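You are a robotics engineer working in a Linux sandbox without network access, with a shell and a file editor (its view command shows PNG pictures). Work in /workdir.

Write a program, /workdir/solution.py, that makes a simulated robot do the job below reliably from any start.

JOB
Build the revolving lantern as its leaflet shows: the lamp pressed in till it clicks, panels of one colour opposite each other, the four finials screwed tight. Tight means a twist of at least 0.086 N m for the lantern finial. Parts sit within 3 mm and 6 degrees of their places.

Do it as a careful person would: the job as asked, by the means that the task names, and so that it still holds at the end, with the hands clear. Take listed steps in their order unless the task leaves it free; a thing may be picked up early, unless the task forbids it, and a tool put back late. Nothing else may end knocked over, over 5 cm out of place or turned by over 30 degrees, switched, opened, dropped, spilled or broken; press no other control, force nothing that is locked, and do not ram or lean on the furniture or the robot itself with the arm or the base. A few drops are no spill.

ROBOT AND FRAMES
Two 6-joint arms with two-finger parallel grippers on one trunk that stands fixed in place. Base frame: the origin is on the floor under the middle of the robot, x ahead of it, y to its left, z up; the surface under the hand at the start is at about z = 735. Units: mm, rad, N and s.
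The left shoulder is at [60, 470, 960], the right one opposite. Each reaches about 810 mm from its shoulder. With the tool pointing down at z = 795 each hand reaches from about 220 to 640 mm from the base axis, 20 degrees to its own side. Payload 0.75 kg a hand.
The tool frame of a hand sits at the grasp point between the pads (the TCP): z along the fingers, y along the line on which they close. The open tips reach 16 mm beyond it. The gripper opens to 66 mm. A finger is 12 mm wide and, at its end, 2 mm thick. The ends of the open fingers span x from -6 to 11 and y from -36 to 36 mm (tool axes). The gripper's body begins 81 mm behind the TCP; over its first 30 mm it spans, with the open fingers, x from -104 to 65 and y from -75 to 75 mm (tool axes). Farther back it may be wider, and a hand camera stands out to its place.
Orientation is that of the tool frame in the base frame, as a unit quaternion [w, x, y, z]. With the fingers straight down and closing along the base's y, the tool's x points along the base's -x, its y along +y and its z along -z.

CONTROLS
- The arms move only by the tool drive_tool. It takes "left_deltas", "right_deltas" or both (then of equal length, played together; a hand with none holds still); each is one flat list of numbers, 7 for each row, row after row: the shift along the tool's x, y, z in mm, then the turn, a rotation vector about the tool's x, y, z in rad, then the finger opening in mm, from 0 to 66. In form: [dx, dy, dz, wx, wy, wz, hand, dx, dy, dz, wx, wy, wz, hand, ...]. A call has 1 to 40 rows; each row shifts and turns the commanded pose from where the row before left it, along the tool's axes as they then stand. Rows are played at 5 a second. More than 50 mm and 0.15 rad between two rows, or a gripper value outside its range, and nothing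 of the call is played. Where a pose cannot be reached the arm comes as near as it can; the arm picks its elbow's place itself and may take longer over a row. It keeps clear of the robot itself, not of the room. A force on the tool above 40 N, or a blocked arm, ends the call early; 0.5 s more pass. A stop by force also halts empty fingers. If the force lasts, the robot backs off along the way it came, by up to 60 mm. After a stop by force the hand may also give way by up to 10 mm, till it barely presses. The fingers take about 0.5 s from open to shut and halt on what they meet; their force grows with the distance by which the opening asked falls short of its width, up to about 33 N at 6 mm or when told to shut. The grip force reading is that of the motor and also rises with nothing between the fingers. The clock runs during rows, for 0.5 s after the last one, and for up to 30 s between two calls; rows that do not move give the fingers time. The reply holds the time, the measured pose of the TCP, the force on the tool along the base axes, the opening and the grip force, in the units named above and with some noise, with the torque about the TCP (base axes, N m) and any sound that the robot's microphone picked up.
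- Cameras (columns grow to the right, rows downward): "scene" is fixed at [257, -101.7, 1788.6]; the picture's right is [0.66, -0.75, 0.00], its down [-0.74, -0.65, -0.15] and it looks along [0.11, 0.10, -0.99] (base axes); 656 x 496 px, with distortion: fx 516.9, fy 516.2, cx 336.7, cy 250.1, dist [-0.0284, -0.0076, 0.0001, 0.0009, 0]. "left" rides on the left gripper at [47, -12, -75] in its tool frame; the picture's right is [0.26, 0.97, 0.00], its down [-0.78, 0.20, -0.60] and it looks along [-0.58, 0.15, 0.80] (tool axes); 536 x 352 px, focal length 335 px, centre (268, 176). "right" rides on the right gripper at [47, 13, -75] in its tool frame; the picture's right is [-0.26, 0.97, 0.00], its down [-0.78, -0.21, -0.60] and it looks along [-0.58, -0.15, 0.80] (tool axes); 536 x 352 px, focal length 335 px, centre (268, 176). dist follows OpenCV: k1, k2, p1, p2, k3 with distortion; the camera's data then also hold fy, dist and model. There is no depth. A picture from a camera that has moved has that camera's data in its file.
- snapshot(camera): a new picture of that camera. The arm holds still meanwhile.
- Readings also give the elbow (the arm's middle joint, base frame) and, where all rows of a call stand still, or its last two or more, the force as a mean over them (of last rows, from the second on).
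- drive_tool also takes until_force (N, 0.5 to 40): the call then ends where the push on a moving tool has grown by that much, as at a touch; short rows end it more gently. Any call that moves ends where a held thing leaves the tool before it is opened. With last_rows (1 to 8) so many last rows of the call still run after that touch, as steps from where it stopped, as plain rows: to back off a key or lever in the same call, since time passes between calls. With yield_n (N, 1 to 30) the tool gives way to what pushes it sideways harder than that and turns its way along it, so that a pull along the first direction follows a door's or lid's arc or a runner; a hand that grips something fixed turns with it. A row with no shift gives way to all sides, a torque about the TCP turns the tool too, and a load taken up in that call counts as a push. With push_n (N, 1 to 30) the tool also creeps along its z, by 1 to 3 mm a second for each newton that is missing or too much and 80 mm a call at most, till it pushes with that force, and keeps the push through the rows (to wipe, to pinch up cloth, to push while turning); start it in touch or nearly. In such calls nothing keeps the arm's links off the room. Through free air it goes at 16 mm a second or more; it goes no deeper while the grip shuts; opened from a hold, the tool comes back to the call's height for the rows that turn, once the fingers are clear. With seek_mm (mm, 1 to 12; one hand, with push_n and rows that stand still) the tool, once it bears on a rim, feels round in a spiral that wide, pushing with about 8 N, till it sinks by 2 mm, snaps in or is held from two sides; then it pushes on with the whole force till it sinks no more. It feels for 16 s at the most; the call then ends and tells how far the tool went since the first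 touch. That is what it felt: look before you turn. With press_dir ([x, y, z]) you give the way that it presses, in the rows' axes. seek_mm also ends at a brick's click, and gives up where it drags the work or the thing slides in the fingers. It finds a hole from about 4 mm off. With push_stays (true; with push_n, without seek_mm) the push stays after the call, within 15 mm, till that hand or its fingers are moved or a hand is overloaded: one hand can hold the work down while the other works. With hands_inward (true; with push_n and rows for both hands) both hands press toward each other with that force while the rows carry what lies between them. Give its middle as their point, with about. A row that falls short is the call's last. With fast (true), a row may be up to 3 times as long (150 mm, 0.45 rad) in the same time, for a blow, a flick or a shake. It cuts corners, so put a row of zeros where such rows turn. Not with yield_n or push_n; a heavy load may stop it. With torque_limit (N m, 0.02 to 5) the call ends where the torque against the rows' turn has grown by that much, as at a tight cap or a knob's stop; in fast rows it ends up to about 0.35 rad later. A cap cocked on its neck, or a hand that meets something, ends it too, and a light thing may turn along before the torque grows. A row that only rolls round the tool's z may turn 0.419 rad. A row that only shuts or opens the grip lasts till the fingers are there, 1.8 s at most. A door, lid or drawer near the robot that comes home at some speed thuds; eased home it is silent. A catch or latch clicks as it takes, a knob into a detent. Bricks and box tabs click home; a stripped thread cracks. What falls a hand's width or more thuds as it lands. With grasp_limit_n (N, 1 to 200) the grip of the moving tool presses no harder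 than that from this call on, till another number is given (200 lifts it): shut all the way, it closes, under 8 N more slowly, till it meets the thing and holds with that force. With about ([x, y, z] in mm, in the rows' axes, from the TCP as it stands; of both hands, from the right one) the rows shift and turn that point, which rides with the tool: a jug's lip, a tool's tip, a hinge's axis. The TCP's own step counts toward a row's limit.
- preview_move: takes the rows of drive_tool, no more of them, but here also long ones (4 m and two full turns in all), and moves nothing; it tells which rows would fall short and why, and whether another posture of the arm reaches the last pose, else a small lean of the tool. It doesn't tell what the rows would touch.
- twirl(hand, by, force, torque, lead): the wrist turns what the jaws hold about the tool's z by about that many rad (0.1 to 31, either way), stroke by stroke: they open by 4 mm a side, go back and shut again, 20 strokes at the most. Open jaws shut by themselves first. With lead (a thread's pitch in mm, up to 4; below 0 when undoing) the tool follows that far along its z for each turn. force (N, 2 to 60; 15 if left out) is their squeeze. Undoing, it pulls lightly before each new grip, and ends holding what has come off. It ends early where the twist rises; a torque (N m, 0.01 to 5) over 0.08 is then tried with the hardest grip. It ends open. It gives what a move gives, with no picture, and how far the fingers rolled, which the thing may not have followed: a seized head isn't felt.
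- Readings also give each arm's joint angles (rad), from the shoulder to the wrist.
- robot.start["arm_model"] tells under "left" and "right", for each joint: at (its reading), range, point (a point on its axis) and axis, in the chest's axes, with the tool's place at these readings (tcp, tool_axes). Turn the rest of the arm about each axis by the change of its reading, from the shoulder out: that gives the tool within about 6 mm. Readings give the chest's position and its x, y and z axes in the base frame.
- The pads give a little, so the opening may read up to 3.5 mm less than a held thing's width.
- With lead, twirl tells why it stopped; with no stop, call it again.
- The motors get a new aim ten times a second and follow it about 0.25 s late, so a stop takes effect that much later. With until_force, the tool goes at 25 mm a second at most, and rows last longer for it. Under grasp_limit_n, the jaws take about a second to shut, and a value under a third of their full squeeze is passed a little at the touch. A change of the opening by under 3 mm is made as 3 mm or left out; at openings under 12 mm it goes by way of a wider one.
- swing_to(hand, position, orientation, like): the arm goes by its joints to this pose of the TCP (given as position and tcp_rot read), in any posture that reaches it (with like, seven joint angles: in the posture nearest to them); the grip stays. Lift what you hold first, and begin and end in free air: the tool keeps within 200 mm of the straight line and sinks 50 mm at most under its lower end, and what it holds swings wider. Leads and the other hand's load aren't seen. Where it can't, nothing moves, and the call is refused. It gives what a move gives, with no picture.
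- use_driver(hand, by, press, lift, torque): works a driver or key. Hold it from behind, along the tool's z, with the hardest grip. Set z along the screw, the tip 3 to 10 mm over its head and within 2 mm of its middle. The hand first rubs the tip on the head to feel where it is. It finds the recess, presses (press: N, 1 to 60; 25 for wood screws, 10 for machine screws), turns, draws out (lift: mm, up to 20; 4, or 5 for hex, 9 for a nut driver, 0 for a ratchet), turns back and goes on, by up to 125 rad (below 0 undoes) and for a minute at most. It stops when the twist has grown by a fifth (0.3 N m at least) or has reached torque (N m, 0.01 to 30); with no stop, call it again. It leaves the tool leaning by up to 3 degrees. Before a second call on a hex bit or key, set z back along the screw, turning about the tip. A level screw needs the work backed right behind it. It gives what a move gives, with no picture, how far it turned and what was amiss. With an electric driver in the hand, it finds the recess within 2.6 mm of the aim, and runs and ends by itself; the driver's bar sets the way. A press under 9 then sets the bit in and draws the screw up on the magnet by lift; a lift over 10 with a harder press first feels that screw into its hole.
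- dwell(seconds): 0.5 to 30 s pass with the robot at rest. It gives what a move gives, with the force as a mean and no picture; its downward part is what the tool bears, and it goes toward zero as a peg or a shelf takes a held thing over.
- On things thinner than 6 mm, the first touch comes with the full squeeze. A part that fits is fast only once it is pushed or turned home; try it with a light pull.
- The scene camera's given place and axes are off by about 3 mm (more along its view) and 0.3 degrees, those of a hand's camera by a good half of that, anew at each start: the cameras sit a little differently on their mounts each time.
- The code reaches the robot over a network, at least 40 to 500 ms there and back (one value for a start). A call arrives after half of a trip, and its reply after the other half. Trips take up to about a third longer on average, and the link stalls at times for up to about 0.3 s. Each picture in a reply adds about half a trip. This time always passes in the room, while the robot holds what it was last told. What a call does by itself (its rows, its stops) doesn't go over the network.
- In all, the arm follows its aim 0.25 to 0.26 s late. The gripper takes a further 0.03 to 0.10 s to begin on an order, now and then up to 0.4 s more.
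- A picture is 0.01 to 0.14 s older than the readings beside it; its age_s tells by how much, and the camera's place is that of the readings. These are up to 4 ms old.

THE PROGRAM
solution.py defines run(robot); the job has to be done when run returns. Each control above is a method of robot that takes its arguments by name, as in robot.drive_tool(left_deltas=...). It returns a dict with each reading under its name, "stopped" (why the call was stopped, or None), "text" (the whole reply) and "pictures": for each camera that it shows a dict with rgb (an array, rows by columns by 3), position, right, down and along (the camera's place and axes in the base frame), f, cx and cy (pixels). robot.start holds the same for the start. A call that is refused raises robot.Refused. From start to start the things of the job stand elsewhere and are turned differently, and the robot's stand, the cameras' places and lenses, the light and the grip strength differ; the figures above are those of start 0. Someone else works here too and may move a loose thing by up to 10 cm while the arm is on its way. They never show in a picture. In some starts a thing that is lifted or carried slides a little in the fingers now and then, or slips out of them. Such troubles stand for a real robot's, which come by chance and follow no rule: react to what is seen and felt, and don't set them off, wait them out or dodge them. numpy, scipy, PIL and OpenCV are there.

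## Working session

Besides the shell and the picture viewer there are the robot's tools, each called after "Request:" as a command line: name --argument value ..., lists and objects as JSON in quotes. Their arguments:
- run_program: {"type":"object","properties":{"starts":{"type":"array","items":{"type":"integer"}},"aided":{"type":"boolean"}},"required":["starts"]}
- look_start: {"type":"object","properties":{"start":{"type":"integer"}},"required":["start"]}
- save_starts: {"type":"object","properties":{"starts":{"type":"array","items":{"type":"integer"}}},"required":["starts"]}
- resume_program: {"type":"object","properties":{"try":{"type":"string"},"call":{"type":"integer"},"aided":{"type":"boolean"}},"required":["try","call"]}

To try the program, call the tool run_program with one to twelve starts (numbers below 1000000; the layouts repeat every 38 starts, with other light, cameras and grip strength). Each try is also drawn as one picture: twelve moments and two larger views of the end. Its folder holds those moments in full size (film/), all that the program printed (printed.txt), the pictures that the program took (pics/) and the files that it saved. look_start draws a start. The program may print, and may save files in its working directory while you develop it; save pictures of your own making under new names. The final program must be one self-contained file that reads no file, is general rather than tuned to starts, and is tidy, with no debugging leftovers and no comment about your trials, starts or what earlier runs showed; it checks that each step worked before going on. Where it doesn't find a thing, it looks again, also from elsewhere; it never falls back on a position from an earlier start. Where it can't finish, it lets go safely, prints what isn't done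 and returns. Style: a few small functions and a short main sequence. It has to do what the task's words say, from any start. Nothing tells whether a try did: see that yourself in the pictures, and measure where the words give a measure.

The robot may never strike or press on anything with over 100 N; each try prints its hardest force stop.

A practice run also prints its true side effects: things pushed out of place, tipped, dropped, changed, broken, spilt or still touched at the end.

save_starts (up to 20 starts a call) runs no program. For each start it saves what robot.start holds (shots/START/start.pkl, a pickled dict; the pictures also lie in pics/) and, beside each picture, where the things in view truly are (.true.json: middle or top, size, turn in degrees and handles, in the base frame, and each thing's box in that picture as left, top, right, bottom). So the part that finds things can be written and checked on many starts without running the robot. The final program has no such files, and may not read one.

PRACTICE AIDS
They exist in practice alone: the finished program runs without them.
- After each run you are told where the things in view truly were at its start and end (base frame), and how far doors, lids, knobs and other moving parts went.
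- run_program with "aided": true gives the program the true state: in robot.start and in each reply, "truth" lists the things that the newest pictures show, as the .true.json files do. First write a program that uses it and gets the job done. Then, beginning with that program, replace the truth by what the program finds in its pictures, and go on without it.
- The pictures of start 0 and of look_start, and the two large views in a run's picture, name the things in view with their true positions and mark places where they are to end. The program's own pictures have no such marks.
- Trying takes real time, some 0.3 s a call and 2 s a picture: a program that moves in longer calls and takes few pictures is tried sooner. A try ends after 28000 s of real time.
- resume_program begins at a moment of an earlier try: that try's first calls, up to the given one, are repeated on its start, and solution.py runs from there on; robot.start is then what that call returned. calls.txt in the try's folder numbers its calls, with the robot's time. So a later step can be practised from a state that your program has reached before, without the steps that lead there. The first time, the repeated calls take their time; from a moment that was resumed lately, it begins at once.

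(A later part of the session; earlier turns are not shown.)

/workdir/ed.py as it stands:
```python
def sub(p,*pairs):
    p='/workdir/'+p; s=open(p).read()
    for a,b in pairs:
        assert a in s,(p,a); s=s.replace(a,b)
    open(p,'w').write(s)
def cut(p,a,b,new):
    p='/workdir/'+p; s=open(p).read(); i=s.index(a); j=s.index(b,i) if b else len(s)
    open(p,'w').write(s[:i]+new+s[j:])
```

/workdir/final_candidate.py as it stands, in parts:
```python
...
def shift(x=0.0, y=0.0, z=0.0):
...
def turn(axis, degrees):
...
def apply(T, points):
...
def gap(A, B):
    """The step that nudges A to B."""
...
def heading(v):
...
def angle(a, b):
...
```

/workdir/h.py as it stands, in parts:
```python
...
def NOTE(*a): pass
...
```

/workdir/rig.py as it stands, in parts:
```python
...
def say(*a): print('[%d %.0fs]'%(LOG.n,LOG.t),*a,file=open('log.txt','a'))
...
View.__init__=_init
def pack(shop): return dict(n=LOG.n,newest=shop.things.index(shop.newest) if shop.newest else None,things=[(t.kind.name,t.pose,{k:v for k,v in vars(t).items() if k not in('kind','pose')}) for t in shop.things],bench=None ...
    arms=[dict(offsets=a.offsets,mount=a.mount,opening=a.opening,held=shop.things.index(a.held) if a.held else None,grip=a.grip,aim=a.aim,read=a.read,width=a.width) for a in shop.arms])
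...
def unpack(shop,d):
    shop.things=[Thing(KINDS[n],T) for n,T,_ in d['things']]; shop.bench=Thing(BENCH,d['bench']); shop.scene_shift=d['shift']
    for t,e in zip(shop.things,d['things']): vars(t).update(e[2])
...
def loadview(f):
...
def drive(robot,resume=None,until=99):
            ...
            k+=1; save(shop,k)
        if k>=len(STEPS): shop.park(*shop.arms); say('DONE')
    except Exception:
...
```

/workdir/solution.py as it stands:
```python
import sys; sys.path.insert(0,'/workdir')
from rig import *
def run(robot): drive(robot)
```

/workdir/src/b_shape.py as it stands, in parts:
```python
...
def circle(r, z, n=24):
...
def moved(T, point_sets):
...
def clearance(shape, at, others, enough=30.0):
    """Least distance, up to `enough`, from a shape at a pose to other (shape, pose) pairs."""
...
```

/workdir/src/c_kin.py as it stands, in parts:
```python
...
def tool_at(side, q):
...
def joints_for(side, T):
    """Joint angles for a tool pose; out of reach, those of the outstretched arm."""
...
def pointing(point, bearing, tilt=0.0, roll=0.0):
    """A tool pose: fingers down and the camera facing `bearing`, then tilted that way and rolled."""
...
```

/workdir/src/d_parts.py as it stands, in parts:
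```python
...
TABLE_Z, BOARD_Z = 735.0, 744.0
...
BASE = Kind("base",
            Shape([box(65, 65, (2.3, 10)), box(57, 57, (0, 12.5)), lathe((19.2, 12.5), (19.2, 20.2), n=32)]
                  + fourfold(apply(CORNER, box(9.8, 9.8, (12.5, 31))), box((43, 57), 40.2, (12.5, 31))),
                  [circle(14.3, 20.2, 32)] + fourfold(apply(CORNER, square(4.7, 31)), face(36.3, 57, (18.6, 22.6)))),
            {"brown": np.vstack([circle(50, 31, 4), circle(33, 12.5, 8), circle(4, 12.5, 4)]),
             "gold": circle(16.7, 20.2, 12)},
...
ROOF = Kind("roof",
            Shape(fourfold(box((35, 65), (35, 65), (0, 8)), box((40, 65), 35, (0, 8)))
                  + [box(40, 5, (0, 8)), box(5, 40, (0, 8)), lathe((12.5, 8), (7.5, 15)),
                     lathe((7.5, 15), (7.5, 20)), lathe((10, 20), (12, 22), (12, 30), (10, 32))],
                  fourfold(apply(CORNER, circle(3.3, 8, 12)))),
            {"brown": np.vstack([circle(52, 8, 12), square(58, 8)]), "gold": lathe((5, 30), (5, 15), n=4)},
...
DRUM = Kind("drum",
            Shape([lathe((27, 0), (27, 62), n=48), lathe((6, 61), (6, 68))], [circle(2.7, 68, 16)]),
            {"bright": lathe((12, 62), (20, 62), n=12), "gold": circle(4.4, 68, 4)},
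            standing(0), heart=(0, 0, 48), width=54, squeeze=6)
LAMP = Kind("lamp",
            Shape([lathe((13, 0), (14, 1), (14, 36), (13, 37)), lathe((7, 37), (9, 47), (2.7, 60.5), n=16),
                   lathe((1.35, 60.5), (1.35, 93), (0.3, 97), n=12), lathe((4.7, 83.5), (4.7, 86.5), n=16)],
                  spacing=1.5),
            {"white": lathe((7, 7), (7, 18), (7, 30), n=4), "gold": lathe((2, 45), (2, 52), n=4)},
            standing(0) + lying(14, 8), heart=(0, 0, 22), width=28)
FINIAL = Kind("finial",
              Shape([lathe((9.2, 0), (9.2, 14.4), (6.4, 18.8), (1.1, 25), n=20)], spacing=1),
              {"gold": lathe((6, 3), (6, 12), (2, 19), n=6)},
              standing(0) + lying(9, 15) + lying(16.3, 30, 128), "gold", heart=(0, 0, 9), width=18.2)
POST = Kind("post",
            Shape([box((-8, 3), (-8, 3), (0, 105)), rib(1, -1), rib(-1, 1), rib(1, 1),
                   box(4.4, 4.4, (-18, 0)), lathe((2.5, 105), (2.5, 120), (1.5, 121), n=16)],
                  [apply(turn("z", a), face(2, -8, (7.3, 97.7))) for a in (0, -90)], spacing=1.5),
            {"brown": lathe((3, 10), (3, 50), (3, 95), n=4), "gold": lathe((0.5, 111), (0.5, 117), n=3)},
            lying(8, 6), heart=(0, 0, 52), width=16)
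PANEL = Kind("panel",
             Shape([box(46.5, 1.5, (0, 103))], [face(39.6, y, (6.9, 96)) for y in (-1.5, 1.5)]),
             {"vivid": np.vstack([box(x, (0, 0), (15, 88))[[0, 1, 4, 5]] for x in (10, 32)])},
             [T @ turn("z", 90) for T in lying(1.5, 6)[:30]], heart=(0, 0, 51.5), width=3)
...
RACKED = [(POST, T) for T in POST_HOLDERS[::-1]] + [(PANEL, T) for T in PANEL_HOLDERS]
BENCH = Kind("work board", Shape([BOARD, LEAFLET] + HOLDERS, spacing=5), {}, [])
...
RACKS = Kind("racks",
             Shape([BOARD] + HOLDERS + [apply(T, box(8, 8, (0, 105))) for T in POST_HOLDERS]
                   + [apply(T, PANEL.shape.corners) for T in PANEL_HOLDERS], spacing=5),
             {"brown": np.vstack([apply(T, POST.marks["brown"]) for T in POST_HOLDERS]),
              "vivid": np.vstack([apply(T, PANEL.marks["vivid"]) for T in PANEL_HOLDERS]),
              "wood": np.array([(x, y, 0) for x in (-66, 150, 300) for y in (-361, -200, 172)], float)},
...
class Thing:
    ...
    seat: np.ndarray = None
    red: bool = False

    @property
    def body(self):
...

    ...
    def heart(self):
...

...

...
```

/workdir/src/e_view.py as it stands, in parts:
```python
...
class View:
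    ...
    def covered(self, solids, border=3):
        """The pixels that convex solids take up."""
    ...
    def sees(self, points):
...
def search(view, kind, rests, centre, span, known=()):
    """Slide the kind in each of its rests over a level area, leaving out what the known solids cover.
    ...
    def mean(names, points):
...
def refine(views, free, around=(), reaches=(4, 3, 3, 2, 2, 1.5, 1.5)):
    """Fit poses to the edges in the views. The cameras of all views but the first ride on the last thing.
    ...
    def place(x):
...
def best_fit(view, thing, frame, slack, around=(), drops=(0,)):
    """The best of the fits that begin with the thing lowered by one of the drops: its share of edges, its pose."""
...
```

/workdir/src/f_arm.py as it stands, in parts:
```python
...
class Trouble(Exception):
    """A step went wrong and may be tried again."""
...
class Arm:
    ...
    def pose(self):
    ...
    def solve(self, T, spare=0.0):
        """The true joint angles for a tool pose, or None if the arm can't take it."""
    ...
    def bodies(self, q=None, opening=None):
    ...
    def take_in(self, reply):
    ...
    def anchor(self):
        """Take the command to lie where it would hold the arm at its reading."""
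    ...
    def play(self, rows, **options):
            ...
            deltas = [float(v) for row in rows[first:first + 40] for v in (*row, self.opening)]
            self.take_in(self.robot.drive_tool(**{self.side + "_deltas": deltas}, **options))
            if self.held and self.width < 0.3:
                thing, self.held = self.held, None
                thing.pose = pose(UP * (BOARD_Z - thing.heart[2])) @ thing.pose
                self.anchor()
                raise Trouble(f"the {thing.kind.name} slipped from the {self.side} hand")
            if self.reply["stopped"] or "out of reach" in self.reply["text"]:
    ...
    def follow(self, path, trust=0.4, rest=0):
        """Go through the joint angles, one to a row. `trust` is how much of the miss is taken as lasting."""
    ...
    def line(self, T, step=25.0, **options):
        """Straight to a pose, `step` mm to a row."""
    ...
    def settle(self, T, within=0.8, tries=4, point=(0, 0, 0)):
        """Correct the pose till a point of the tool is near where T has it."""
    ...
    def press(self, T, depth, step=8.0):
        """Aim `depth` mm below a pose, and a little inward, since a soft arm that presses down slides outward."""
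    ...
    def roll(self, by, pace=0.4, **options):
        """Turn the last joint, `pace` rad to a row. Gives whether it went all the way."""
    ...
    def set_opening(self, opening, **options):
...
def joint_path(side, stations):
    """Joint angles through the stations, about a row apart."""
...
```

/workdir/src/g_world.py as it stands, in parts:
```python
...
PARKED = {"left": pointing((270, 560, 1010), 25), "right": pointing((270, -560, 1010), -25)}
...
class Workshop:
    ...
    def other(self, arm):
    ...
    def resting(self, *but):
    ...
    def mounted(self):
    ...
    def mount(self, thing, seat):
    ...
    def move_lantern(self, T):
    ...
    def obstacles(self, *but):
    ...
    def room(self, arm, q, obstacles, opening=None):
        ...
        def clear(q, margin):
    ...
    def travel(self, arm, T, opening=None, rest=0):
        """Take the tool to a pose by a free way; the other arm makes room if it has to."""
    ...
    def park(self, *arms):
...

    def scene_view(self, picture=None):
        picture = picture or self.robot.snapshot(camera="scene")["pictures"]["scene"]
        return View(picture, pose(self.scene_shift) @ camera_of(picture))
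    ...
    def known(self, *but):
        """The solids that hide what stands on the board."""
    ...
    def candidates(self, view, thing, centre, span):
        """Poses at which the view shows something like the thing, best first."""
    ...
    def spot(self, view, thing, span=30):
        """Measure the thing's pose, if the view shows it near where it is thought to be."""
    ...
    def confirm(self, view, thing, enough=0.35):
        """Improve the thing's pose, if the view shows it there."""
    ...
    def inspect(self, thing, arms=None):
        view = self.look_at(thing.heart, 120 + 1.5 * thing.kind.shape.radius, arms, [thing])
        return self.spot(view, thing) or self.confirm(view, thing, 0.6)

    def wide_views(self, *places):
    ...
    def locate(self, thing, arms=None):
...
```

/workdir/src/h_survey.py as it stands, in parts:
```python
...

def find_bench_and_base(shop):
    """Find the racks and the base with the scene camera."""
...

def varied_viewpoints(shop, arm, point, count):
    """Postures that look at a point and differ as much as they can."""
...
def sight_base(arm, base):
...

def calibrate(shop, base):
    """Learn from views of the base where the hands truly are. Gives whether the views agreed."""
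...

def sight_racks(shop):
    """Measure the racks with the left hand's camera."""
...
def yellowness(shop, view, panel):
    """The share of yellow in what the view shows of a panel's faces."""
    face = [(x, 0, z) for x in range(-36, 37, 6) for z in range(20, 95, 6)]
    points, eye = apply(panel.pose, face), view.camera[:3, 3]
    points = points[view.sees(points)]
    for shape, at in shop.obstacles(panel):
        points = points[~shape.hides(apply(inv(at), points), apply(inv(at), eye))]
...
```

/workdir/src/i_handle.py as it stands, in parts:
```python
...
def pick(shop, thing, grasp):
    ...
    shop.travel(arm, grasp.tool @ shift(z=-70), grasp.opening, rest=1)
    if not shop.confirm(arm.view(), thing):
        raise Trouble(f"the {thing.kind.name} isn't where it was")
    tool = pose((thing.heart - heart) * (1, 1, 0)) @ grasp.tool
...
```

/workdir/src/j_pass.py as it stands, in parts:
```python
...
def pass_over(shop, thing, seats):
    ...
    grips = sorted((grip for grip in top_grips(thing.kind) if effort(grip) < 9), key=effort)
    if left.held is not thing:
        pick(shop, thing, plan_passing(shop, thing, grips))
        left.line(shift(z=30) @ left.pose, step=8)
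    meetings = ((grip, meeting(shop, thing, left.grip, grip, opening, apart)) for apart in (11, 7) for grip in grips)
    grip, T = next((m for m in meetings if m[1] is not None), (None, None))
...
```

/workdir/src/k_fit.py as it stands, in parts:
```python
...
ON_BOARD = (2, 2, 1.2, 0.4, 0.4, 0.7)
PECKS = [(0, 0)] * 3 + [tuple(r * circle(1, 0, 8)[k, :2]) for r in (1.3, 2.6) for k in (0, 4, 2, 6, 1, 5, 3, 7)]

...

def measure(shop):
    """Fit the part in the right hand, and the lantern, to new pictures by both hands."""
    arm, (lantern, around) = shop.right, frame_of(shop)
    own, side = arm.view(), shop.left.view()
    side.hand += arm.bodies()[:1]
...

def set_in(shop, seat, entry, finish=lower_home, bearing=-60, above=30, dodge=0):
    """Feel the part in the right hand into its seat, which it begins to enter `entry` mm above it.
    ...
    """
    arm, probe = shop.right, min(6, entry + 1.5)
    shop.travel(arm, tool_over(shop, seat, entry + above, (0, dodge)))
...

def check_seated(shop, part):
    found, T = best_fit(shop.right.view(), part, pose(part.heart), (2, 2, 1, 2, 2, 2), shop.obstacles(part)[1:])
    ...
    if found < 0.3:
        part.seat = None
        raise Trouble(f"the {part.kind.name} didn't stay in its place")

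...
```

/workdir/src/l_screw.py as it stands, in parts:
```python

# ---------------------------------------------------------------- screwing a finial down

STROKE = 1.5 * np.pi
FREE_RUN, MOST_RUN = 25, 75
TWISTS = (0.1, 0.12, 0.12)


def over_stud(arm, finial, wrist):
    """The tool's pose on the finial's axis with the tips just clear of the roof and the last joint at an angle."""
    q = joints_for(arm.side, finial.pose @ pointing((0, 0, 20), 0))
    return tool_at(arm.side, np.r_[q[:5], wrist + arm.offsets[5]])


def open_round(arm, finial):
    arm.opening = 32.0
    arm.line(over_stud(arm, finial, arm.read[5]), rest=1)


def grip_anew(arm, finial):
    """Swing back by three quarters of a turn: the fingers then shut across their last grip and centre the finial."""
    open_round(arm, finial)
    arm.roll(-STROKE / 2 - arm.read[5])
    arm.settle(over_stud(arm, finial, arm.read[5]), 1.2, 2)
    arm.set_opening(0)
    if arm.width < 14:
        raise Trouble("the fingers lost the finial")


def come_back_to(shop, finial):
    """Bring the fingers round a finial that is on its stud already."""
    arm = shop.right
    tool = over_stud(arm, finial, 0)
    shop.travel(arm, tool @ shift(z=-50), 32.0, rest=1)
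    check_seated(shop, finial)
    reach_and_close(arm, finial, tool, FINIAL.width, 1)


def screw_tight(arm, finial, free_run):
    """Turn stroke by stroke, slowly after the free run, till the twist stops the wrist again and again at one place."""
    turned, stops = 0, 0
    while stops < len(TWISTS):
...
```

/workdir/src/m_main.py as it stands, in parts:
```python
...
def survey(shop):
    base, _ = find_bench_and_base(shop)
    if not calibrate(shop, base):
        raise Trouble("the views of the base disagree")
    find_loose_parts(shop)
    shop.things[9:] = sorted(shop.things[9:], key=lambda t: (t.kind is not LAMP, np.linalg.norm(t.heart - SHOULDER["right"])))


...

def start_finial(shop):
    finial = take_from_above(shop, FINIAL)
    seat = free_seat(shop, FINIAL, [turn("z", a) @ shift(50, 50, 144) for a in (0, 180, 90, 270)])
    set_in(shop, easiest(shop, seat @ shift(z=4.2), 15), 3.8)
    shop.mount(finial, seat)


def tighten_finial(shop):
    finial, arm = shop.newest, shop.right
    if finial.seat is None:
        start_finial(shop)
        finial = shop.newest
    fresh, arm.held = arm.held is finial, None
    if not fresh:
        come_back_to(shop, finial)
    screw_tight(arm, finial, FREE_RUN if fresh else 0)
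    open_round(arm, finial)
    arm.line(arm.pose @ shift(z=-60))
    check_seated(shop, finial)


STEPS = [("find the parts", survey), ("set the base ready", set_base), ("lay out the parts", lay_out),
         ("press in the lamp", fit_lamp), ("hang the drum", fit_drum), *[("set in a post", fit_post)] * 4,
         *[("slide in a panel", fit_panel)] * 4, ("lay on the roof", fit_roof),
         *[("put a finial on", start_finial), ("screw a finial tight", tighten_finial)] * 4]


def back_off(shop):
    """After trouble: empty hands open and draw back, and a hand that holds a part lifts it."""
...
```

```bash
cd /workdir && cat > e1.py <<'EOF'
from ed import *
open('/workdir/src/l_screw.py','w').write('''

# ---------------------------------------------------------------- screwing a finial down

ROOF_TOP, THREAD, PITCH = 144.0, 4.2, 0.8
STROKE, MOST_RUN = 1.5 * np.pi, 75
TWISTS = (0.1, 0.12, 0.12)
WIDE, FIRM = 44.0, 15.3


def over_stud(shop, finial, wrist):
    """The tool's pose on the finial's axis with the tips just clear of the roof and the last joint at an angle."""
    arm = shop.right
    q = joints_for(arm.side, shop.base.pose @ pointing((*finial.seat[:2, 3], ROOF_TOP + 20), 0))
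    return tool_at(arm.side, np.r_[q[:5], wrist + arm.offsets[5]])


def sight_finial(shop, finial):
    """Whether the finial shows on its stud; if so, the lantern is taken to stand where that puts it."""
    view = shop.right.view()
    _, T = best_fit(view, finial, pose(finial.heart), (3, 3, 0.3, 0.5, 0.5, 0.1))
    pixels = view.covered(moved(T, FINIAL.shape.solids), 0) & ~view.blind
    NOTE("sight", gap(finial.pose, T)[:3].round(1), pixels.sum(), view.colours["gold"][pixels].mean())
    if view.colours["gold"][pixels].sum() < 0.6 * max(pixels.sum(), 300):
        return False
    shop.move_lantern(shift(*gap(finial.pose, T)[:2]) @ shop.base.pose)
    return True


def open_round(shop, finial):
    shop.right.opening = WIDE
    shop.right.line(over_stud(shop, finial, shop.right.read[5]), rest=1)


def grip_anew(shop, finial):
    """Swing back by three quarters of a turn: the fingers then shut across their last grip and centre the finial."""
    arm = shop.right
    open_round(shop, finial)
    arm.roll(-STROKE / 2 - arm.read[5])
    if not sight_finial(shop, finial):
        raise Trouble("the finial doesn't show between the fingers")
    arm.settle(over_stud(shop, finial, arm.read[5]), 1, 3)
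    arm.set_opening(0, grasp_limit_n=FINIAL.squeeze)
    if arm.width < FIRM:
        raise Trouble("the fingers missed the finial on its stud")
    arm.press(over_stud(shop, finial, arm.read[5]), 2.5)


def come_back_to(shop, finial):
    """Bring the fingers round a finial that is on its stud already."""
    shop.travel(shop.right, over_stud(shop, finial, -STROKE / 2) @ shift(z=-45), WIDE, rest=1)
    if not sight_finial(shop, finial):
        finial.seat = None
        raise Trouble("the finial didn't stay on its stud")
    shop.right.line(over_stud(shop, finial, -STROKE / 2), step=10)
    grip_anew(shop, finial)


def screw_tight(shop, finial):
    """Turn stroke by stroke, slowly near the roof, till the twist stops the wrist again and again at one place."""
    arm, run, stops = shop.right, 0, 0
    while stops < len(TWISTS):
        if run > MOST_RUN:
            raise Trouble("the finial doesn't get tight")
        if arm.read[5] > STROKE / 2 - 0.2 or arm.width < FIRM:
            grip_anew(shop, finial)
        before, rise = arm.read[5], finial.seat[2, 3] - ROOF_TOP
        pace = 0.04 if stops else 0.1 if rise < 1 else 0.4
        through = arm.roll(STROKE / 2 - before, pace, torque_limit=TWISTS[stops])
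        turned = arm.read[5] - before
        run += max(turned, 0.2)
        shop.mount(finial, shift(z=-min(rise, PITCH * turned / 2 / np.pi)) @ finial.seat)
        stops = 0 if through or arm.width < FIRM else stops + 1 if turned < 0.4 else 1
        NOTE("roll", round(run, 2), stops, round(turned, 2), arm.width, apply(inv(finial.pose), arm.pose[:3, 3]))
''')
cut('src/m_main.py','def start_finial','STEPS = [','''def start_finial(shop):
    """Put a finial on a free stud, with the fingers so turned that the side camera sees between them."""
    finial = take_from_above(shop, FINIAL)
    seat = free_seat(shop, FINIAL, [turn("z", a) @ shift(50, 50, ROOF_TOP + THREAD) for a in (0, 180, 90, 270)])
    seat = seat @ turn("z", -85 - heading(tool_over(shop, seat, 0)[:3, 0]))
    set_in(shop, seat, 3.8, bearing=-85)
    shop.mount(finial, seat)


def tighten_finial(shop):
    arm = shop.right
    if shop.newest.seat is None:
        start_finial(shop)
    finial = shop.newest
    if arm.held is finial:
        arm.held = None
    else:
        come_back_to(shop, finial)
    screw_tight(shop, finial)
    open_round(shop, finial)
    arm.line(arm.pose @ shift(z=-45))
    if not sight_finial(shop, finial):
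        raise Trouble("the tightened finial doesn't show")


''')
cut('src/m_main.py','def back_off',None,'''def draw_back(shop, arm):
    """If the hand is close to something: open and draw it back, or lift the part that it holds."""
    if shop.room(arm, arm.joints, shop.obstacles() + shop.other(arm).bodies()) < 12:
        if not arm.held:
            arm.set_opening(min(66, max(arm.width + 14, 32)))
        arm.line(shift(z=40) @ arm.pose if arm.held else arm.pose @ shift(z=-50), step=12)


def recover(shop):
    """After trouble, get the hands free and see where the lantern stands."""
    for arm in shop.arms[::-1] if shop.bench else ():
        with contextlib.suppress(Trouble):
            draw_back(shop, arm)
    if shop.mounted():
        with contextlib.suppress(Trouble):
            if shop.right.held:
                shop.park(shop.right)
            find_lantern(shop)


def attempt(shop, step, tries=5):
    for _ in range(tries):
        try:
            step(shop)
            return True
        except Trouble as trouble:
            print("trouble:", trouble)
            NOTE("TROUBLE", trouble)
            recover(shop)
    return False


def leave(shop):
    """Set down what the hands still hold and take them out of the way."""
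    for arm in shop.arms if shop.bench else ():
        with contextlib.suppress(Trouble):
            if arm.held:
                unload(shop, arm)
            shop.park(arm)


def run(robot):
    shop, steps = Workshop(robot), list(STEPS)
    while steps and attempt(shop, steps[0][1]):
        steps.pop(0)
    leave(shop)
    print("not done: " + ", ".join(name for name, _ in steps) if steps else "the lantern is built")
''')
sub('src/m_main.py',('''    base, _ = find_bench_and_base(shop)
    if not calibrate(shop, base):
        raise Trouble("the views of the base disagree")
    find_loose_parts(shop)
    shop.things[9:] = sorted(shop.things[9:], key=lambda t: (t.kind is not LAMP, np.linalg.norm(t.heart - SHOULDER["right"])))
''','''    find_racks_and_base(shop)
    calibrate(shop)
    find_loose_parts(shop)
'''))
cut('src/h_survey.py','def find_bench_and_base','def varied_viewpoints','''def find_racks_and_base(shop):
    """Take the arms out of the scene camera's way and find the racks and the base with it."""
    if shop.bench:
        shop.park(*shop.arms)
    for arm in shop.arms:
        arm.follow(joint_path(arm.side, [arm.joints, arm.solve(PARKED[arm.side])]))
    shop.scene_shift = np.zeros(3)
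    view = shop.scene_view()
    racks = Thing(RACKS, search(view, RACKS, RACKS.rests, np.array([370, 40, BOARD_Z]), (110, 130))[0][1])
    refine([view], [(racks, pose(racks.heart), (9, 9, 0.3, 0.1, 0.1, 3))], reaches=(3, 2, 2, 1.5))
    shop.bench = Thing(BENCH, racks.pose)
    shop.things = [Thing(kind, racks.pose @ T) for kind, T in RACKED]
    hits = search(view, BASE, BASE.rests, np.array([500, -60, BOARD_Z]), (220, 340), shop.known())
    shop.things.append(Thing(BASE, hits[0][1]))


''')
cut('src/h_survey.py','def calibrate','def sight_racks','''def calibrate(shop):
    """Learn from views of the base where the hands truly are."""
    base, sightings, misses = shop.base, [], []
    rough = base.pose
    for arm in shop.arms:
        for q in varied_viewpoints(shop, arm, base.heart, 6):
            shop.travel(arm, tool_at(arm.side, q), rest=1)
            sightings += filter(None, [sight_base(arm, base)])
            if sightings:
                base.pose, misses = fit_arms(shop, sightings, rough)
        shop.park(arm)
    if any(sum(s[0] is arm and miss < 7 for s, miss in zip(sightings, misses)) < 5 for arm in shop.arms):
        raise Trouble("the views of the base disagree")
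    shop.scene_shift = base.pose[:3, 3] - rough[:3, 3]
    for thing in shop.resting(base) + [shop.bench]:
        thing.pose = pose(shop.scene_shift) @ thing.pose


def find_loose_parts(shop):
    """Find the parts that lie about; the lamp is listed first, then the others from near to far."""
    wanted, racked = [ROOF, DRUM, LAMP] + [FINIAL] * 4, len(shop.things)
    for view, centre, span in shop.wide_views():
        for kind in dict.fromkeys(wanted):
            for T in list(shop.candidates(view, Thing(kind, None), centre, span)):
                thing = Thing(kind, T)
                if kind in wanted and clearance(*thing.body, [t.body for t in shop.things]) > -1 \\
                        and all(np.linalg.norm(t.heart - thing.heart) > 22 for t in shop.things):
                    shop.things.append(thing)
                    wanted.remove(kind)
        if not wanted:
            shop.things[racked:] = sorted(shop.things[racked:], key=lambda t: (
                t.kind is not LAMP, np.linalg.norm(t.heart - SHOULDER["right"])))
            return
    raise Trouble("not found: " + ", ".join(kind.name for kind in wanted))


''')
sub('src/h_survey.py',('''    face = [(x, 0, z) for x in range(-36, 37, 6) for z in range(20, 95, 6)]
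    points, eye = apply(panel.pose, face), view.camera[:3, 3]
    points = points[view.sees(points)]
''','''    points = apply(panel.pose, [(x, 0, z) for x in range(-36, 37, 6) for z in range(20, 95, 6)])
    points, eye = points[view.sees(points)], view.camera[:3, 3]
'''))
sub('src/g_world.py',('''    def scene_view(self, picture=None):
        picture = picture or self.robot''','''    def scene_view(self):
        picture = self.robot'''),
('''        return self.spot(view, thing) or self.confirm(view, thing, 0.6)
''','''        if thing.kind in (POST, PANEL) and thing.upright and self.confirm(view, thing, 0.45):
            return True
        return self.spot(view, thing) or self.confirm(view, thing, 0.6)
'''))
sub('src/f_arm.py',('''            self.take_in(self.robot.drive_tool(**{self.side + "_deltas": deltas}, **options))
''','''            try:
                self.take_in(self.robot.drive_tool(**{self.side + "_deltas": deltas}, **options))
            except self.robot.Refused as refusal:
                self.anchor()
                raise Trouble(f"a move of the {self.side} arm was refused: {refusal}") from refusal
'''),
('''                thing.pose = pose(UP * (BOARD_Z - thing.heart[2])) @ thing.pose
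''','''                thing.pose, thing.astray = pose(UP * (BOARD_Z - thing.heart[2])) @ thing.pose, True
'''))
sub('src/d_parts.py',('''    red: bool = False
''','''    red: bool = False
    astray: bool = False
'''))
sub('src/i_handle.py',('''    if not shop.confirm(arm.view(), thing):
        raise''','''    thing.astray = not shop.confirm(arm.view(), thing)
    if thing.astray:
        raise'''))
sub('src/j_pass.py',('''    if left.held is not thing:
        pick(''','''    if left.held is not thing:
        if thing.astray:
            shop.locate(thing)
        pick('''))
sub('src/k_fit.py',('''PECKS = [(0, 0)] * 3 + [tuple(r * circle(1, 0, 8)[k, :2]) for r in (1.3, 2.6) for k in (0, 4, 2, 6, 1, 5, 3, 7)]''',
'''PECKS = [(0, 0)] * 4 + [tuple(circle(1.3, 0, 8)[k, :2]) for k in (0, 4, 2, 6, 1, 5, 3, 7)]'''),
('''        measure(shop)
        if height_over(shop, seat) < 2.5:
            return True
''','''        if height_over(shop, seat) > 2:
            measure(shop)
        if height_over(shop, seat) < 2.5:
            return True
'''),('min(6, entry + 1.5)','min(5, entry + 1)'),
('''        part.seat = None
        raise''','''        part.seat, part.astray = None, True
        raise'''))
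sub('rig.py',("shift=shop.scene_shift,","shift=shop.scene_shift,fix=shop.side_fix,"),("shop.scene_shift=d['shift']","shop.scene_shift=d['shift']; shop.side_fix=d.get('fix',np.eye(4))"),
("        if k>=len(STEPS): shop.park(*shop.arms); say('DONE')","        if until>50: leave(shop); say('DONE' if k>=len(STEPS) else 'LEFT')"))
EOF
cp -r src old/src031pre && python e1.py && cat > t7.py <<'EOF'
from rig import *
import re
for s in (0,2,3,4,5,6,7,8):
    d='/workdir/runs/030_start%d/'%s; L=open(d+'log.txt').read().split('=== STEP 15')[1]
    for m in re.finditer(r'fit v(\d+) finial (\S+) \((\S+) (\S+) (\S+) .*\n.*NOTE left',L):
        v,shop,things=loadview(d+'v/%04d_bfinial.pkl'%int(m[1])); f=shop.newest
        if f is None or f.seat is None: continue
        f.pose=shop.base.pose@f.seat
        q,T=best_fit(v,f,pose(f.heart),(3,3,.3,.5,.5,.1)); px=v.covered(moved(T,FINIAL.shape.solids),0)&~v.blind
        print(s,m[1],m[2],'%.2f'%q,gap(f.pose,T)[:3].round(1),px.sum(),'gold %.2f'%v.colours['gold'][px].mean())
EOF
python t7.py
```

```text
0 701 0.55 0.51 [ 0.6  0.9 -0.1] 1871 gold 0.87
0 778 0.34 0.47 [ 0.9  1.4 -0.1] 1815 gold 0.87
0 862 0.30 0.40 [ 0.5  2.1 -0.1] 1828 gold 0.88
0 901 0.05 0.11 [0.6 6.3 0. ] 2038 gold 0.10
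2 624 0.15 0.12 [-4.6  3.  -0. ] 2052 gold 0.11
2 754 0.51 0.52 [ 1.4  0.6 -0.1] 1813 gold 0.86
2 837 0.62 0.69 [-0.5 -0.9 -0.1] 1849 gold 0.89
2 929 0.09 0.11 [-0.5  5.5  0. ] 1997 gold 0.10
3 690 0.60 0.60 [-0.6  1.2 -0.1] 1810 gold 0.89
3 781 0.65 0.67 [-0.4 -0.  -0.1] 2094 gold 0.91
3 793 0.70 0.70 [-0.7 -0.3 -0.2] 1893 gold 0.89
3 829 0.12 0.09 [-2.6  4.8  0. ] 2050 gold 0.09
4 801 0.28 0.16 [ 0.5 -5.6 -0. ] 2116 gold 0.10
4 842 0.19 0.09 [ 5.6 -2.9  0. ] 2119 gold 0.11
5 732 0.39 0.48 [-1.1  1.8 -0.1] 1880 gold 0.88
5 818 0.32 0.50 [ 0.2  1.1 -0.1] 1901 gold 0.84
5 856 0.16 0.12 [-5.4  2.2 -0. ] 2095 gold 0.11
5 977 0.25 0.56 [-0.8  0.5 -0. ] 1839 gold 0.83
6 899 0.14 0.09 [ 3.6 -3.8 -0. ] 1955 gold 0.11
6 972 0.13 0.11 [ 4.  -4.1  0. ] 1966 gold 0.11
7 715 0.13 0.10 [-5.6  5.2 -0. ] 2166 gold 0.09
8 830 0.54 0.59 [ 1.3  2.  -0.1] 2002 gold 0.89
8 907 0.66 0.63 [-1.   2.3 -0.2] 1944 gold 0.90
8 987 0.47 0.49 [ 0.1  1.2 -0.1] 1903 gold 0.88
8 1104 0.63 0.59 [ 0.1 -0.2 -0.1] 1934 gold 0.88
```

```bash
cd /workdir && cat > e2.py <<'EOF'
from ed import *
cut('src/k_fit.py','def set_in','def check_seated','''def peck(shop, seat, entry, aside):
    """Line the part up just over the seat's mouth and lower it. Gives whether both cameras show that it entered."""
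    arm, probe = shop.right, min(5, entry + 1)
    arm.line(tool_over(shop, seat, entry + 5, aside), step=6)
    measure(shop)
    arm.settle(tool_over(shop, seat, entry + 4, aside), 1.3, 2, arm.grip[:3, 3])
    arm.line(tool_over(shop, seat, entry - probe, aside), step=3, trust=0)
    NOTE("peck", np.round(aside, 1), gap(tool_over(shop, seat, entry - probe), arm.pose))
    measure(shop)
    return height_over(shop, seat) < entry - min(probe, entry) / 2


def set_in(shop, seat, entry, finish=lower_home, bearing=-60, above=30, dodge=0):
    """Feel the part in the right hand into its seat, which it begins to enter `entry` mm above it.

    On its way down to there it keeps `dodge` mm beside its line.
    """
    arm = shop.right
    shop.travel(arm, tool_over(shop, seat, entry + above, (0, dodge)))
    watch(shop, seat, entry, bearing)
    measure(shop)
    arm.sounds.clear()
    try:
        if dodge:
            arm.line(tool_over(shop, seat, entry + 5, (0, dodge)), step=10)
            measure(shop)
            arm.settle(tool_over(shop, seat, entry + 5, (0, dodge)), 1, 2, arm.grip[:3, 3])
        if not any(peck(shop, seat, entry, aside) and finish(shop, seat) for aside in PECKS):
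            raise Trouble(f"the {arm.held.kind.name} didn't go in")
    except Trouble:
        if arm.held:
            arm.line(tool_over(shop, seat, entry + above), step=10)
        raise


''')
EOF
python e2.py && python build.py && python -m pyflakes solution.py 2>&1 | head; python build.py dev
```

```text
1786 lines; longest 127
python3.13: No module named pyflakes
```

```bash
cd /workdir && cat > lint.py <<'EOF'
import ast,builtins,symtable,sys,re
src=open('/workdir/final_candidate.py').read()
top=symtable.symtable(src,'s','exec'); glob_={s.get_name() for s in top.get_symbols() if s.is_assigned() or s.is_imported() or s.is_namespace()}
used=set()
def walk(t):
    for s in t.get_symbols():
        n=s.get_name()
        if s.is_referenced() and (s.is_global() or t is top):
            used.add(n)
            if n not in glob_ and not hasattr(builtins,n): print('undefined',n,'in',t.get_name())
        if t.get_type()=='function' and s.is_local() and not s.is_referenced() and not n.startswith(('_','.')) and not any(n in [x.get_name() for x in c.get_symbols() if x.is_free()] for c in t.get_children()): print('unused local',n,'in',t.get_name())
        if t.get_type()=='function' and s.is_local() and n in glob_ and n not in('k','T','a','x','y','z','s'): print('shadows',n,'in',t.get_name())
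    for c in t.get_children(): walk(c)
walk(top); print('unused globals',glob_-used)
tree=ast.parse(src); attrs={n.attr for n in ast.walk(tree) if isinstance(n,ast.Attribute) and isinstance(n.ctx,ast.Load)}
print('unused methods',[f.name for c in tree.body if isinstance(c,ast.ClassDef) for f in c.body if isinstance(f,ast.FunctionDef) and f.name not in attrs and f.name[0]!='_'])
print('long lines',[i+1 for i,l in enumerate(src.splitlines()) if len(l)>120])
EOF
python lint.py
```

```text
unused local n in lathe
unused local T in moved
unused local point_sets in fourfold
shadows leave in hides
unused local height in lying
unused local lean in lying
unused local x in rib
unused local y in rib
unused local gx in edges
unused local gy in edges
unused local slopes in edges
unused local hidden in search
unused local which in search
shadows fits in best_fit
unused local but in resting
unused local kinds in loose
unused local self in room
unused local self in raised
unused local self in viewpoints
unused local arm in varied_viewpoints
unused local point in varied_viewpoints
unused local obstacles in varied_viewpoints
unused local along in pinches
unused local widest in any_grasps
unused local height in top_grips
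unused local yaws in top_grips
unused local bearing in watch
unused local right in watch
unused local mouth in watch
unused local T in check_seated
shadows run in screw_tight
unused local kind in free_seat
unused globals {'run'}
unused methods []
long lines [252, 886, 997, 1089, 1118, 1175, 1196, 1212, 1338, 1357]
```

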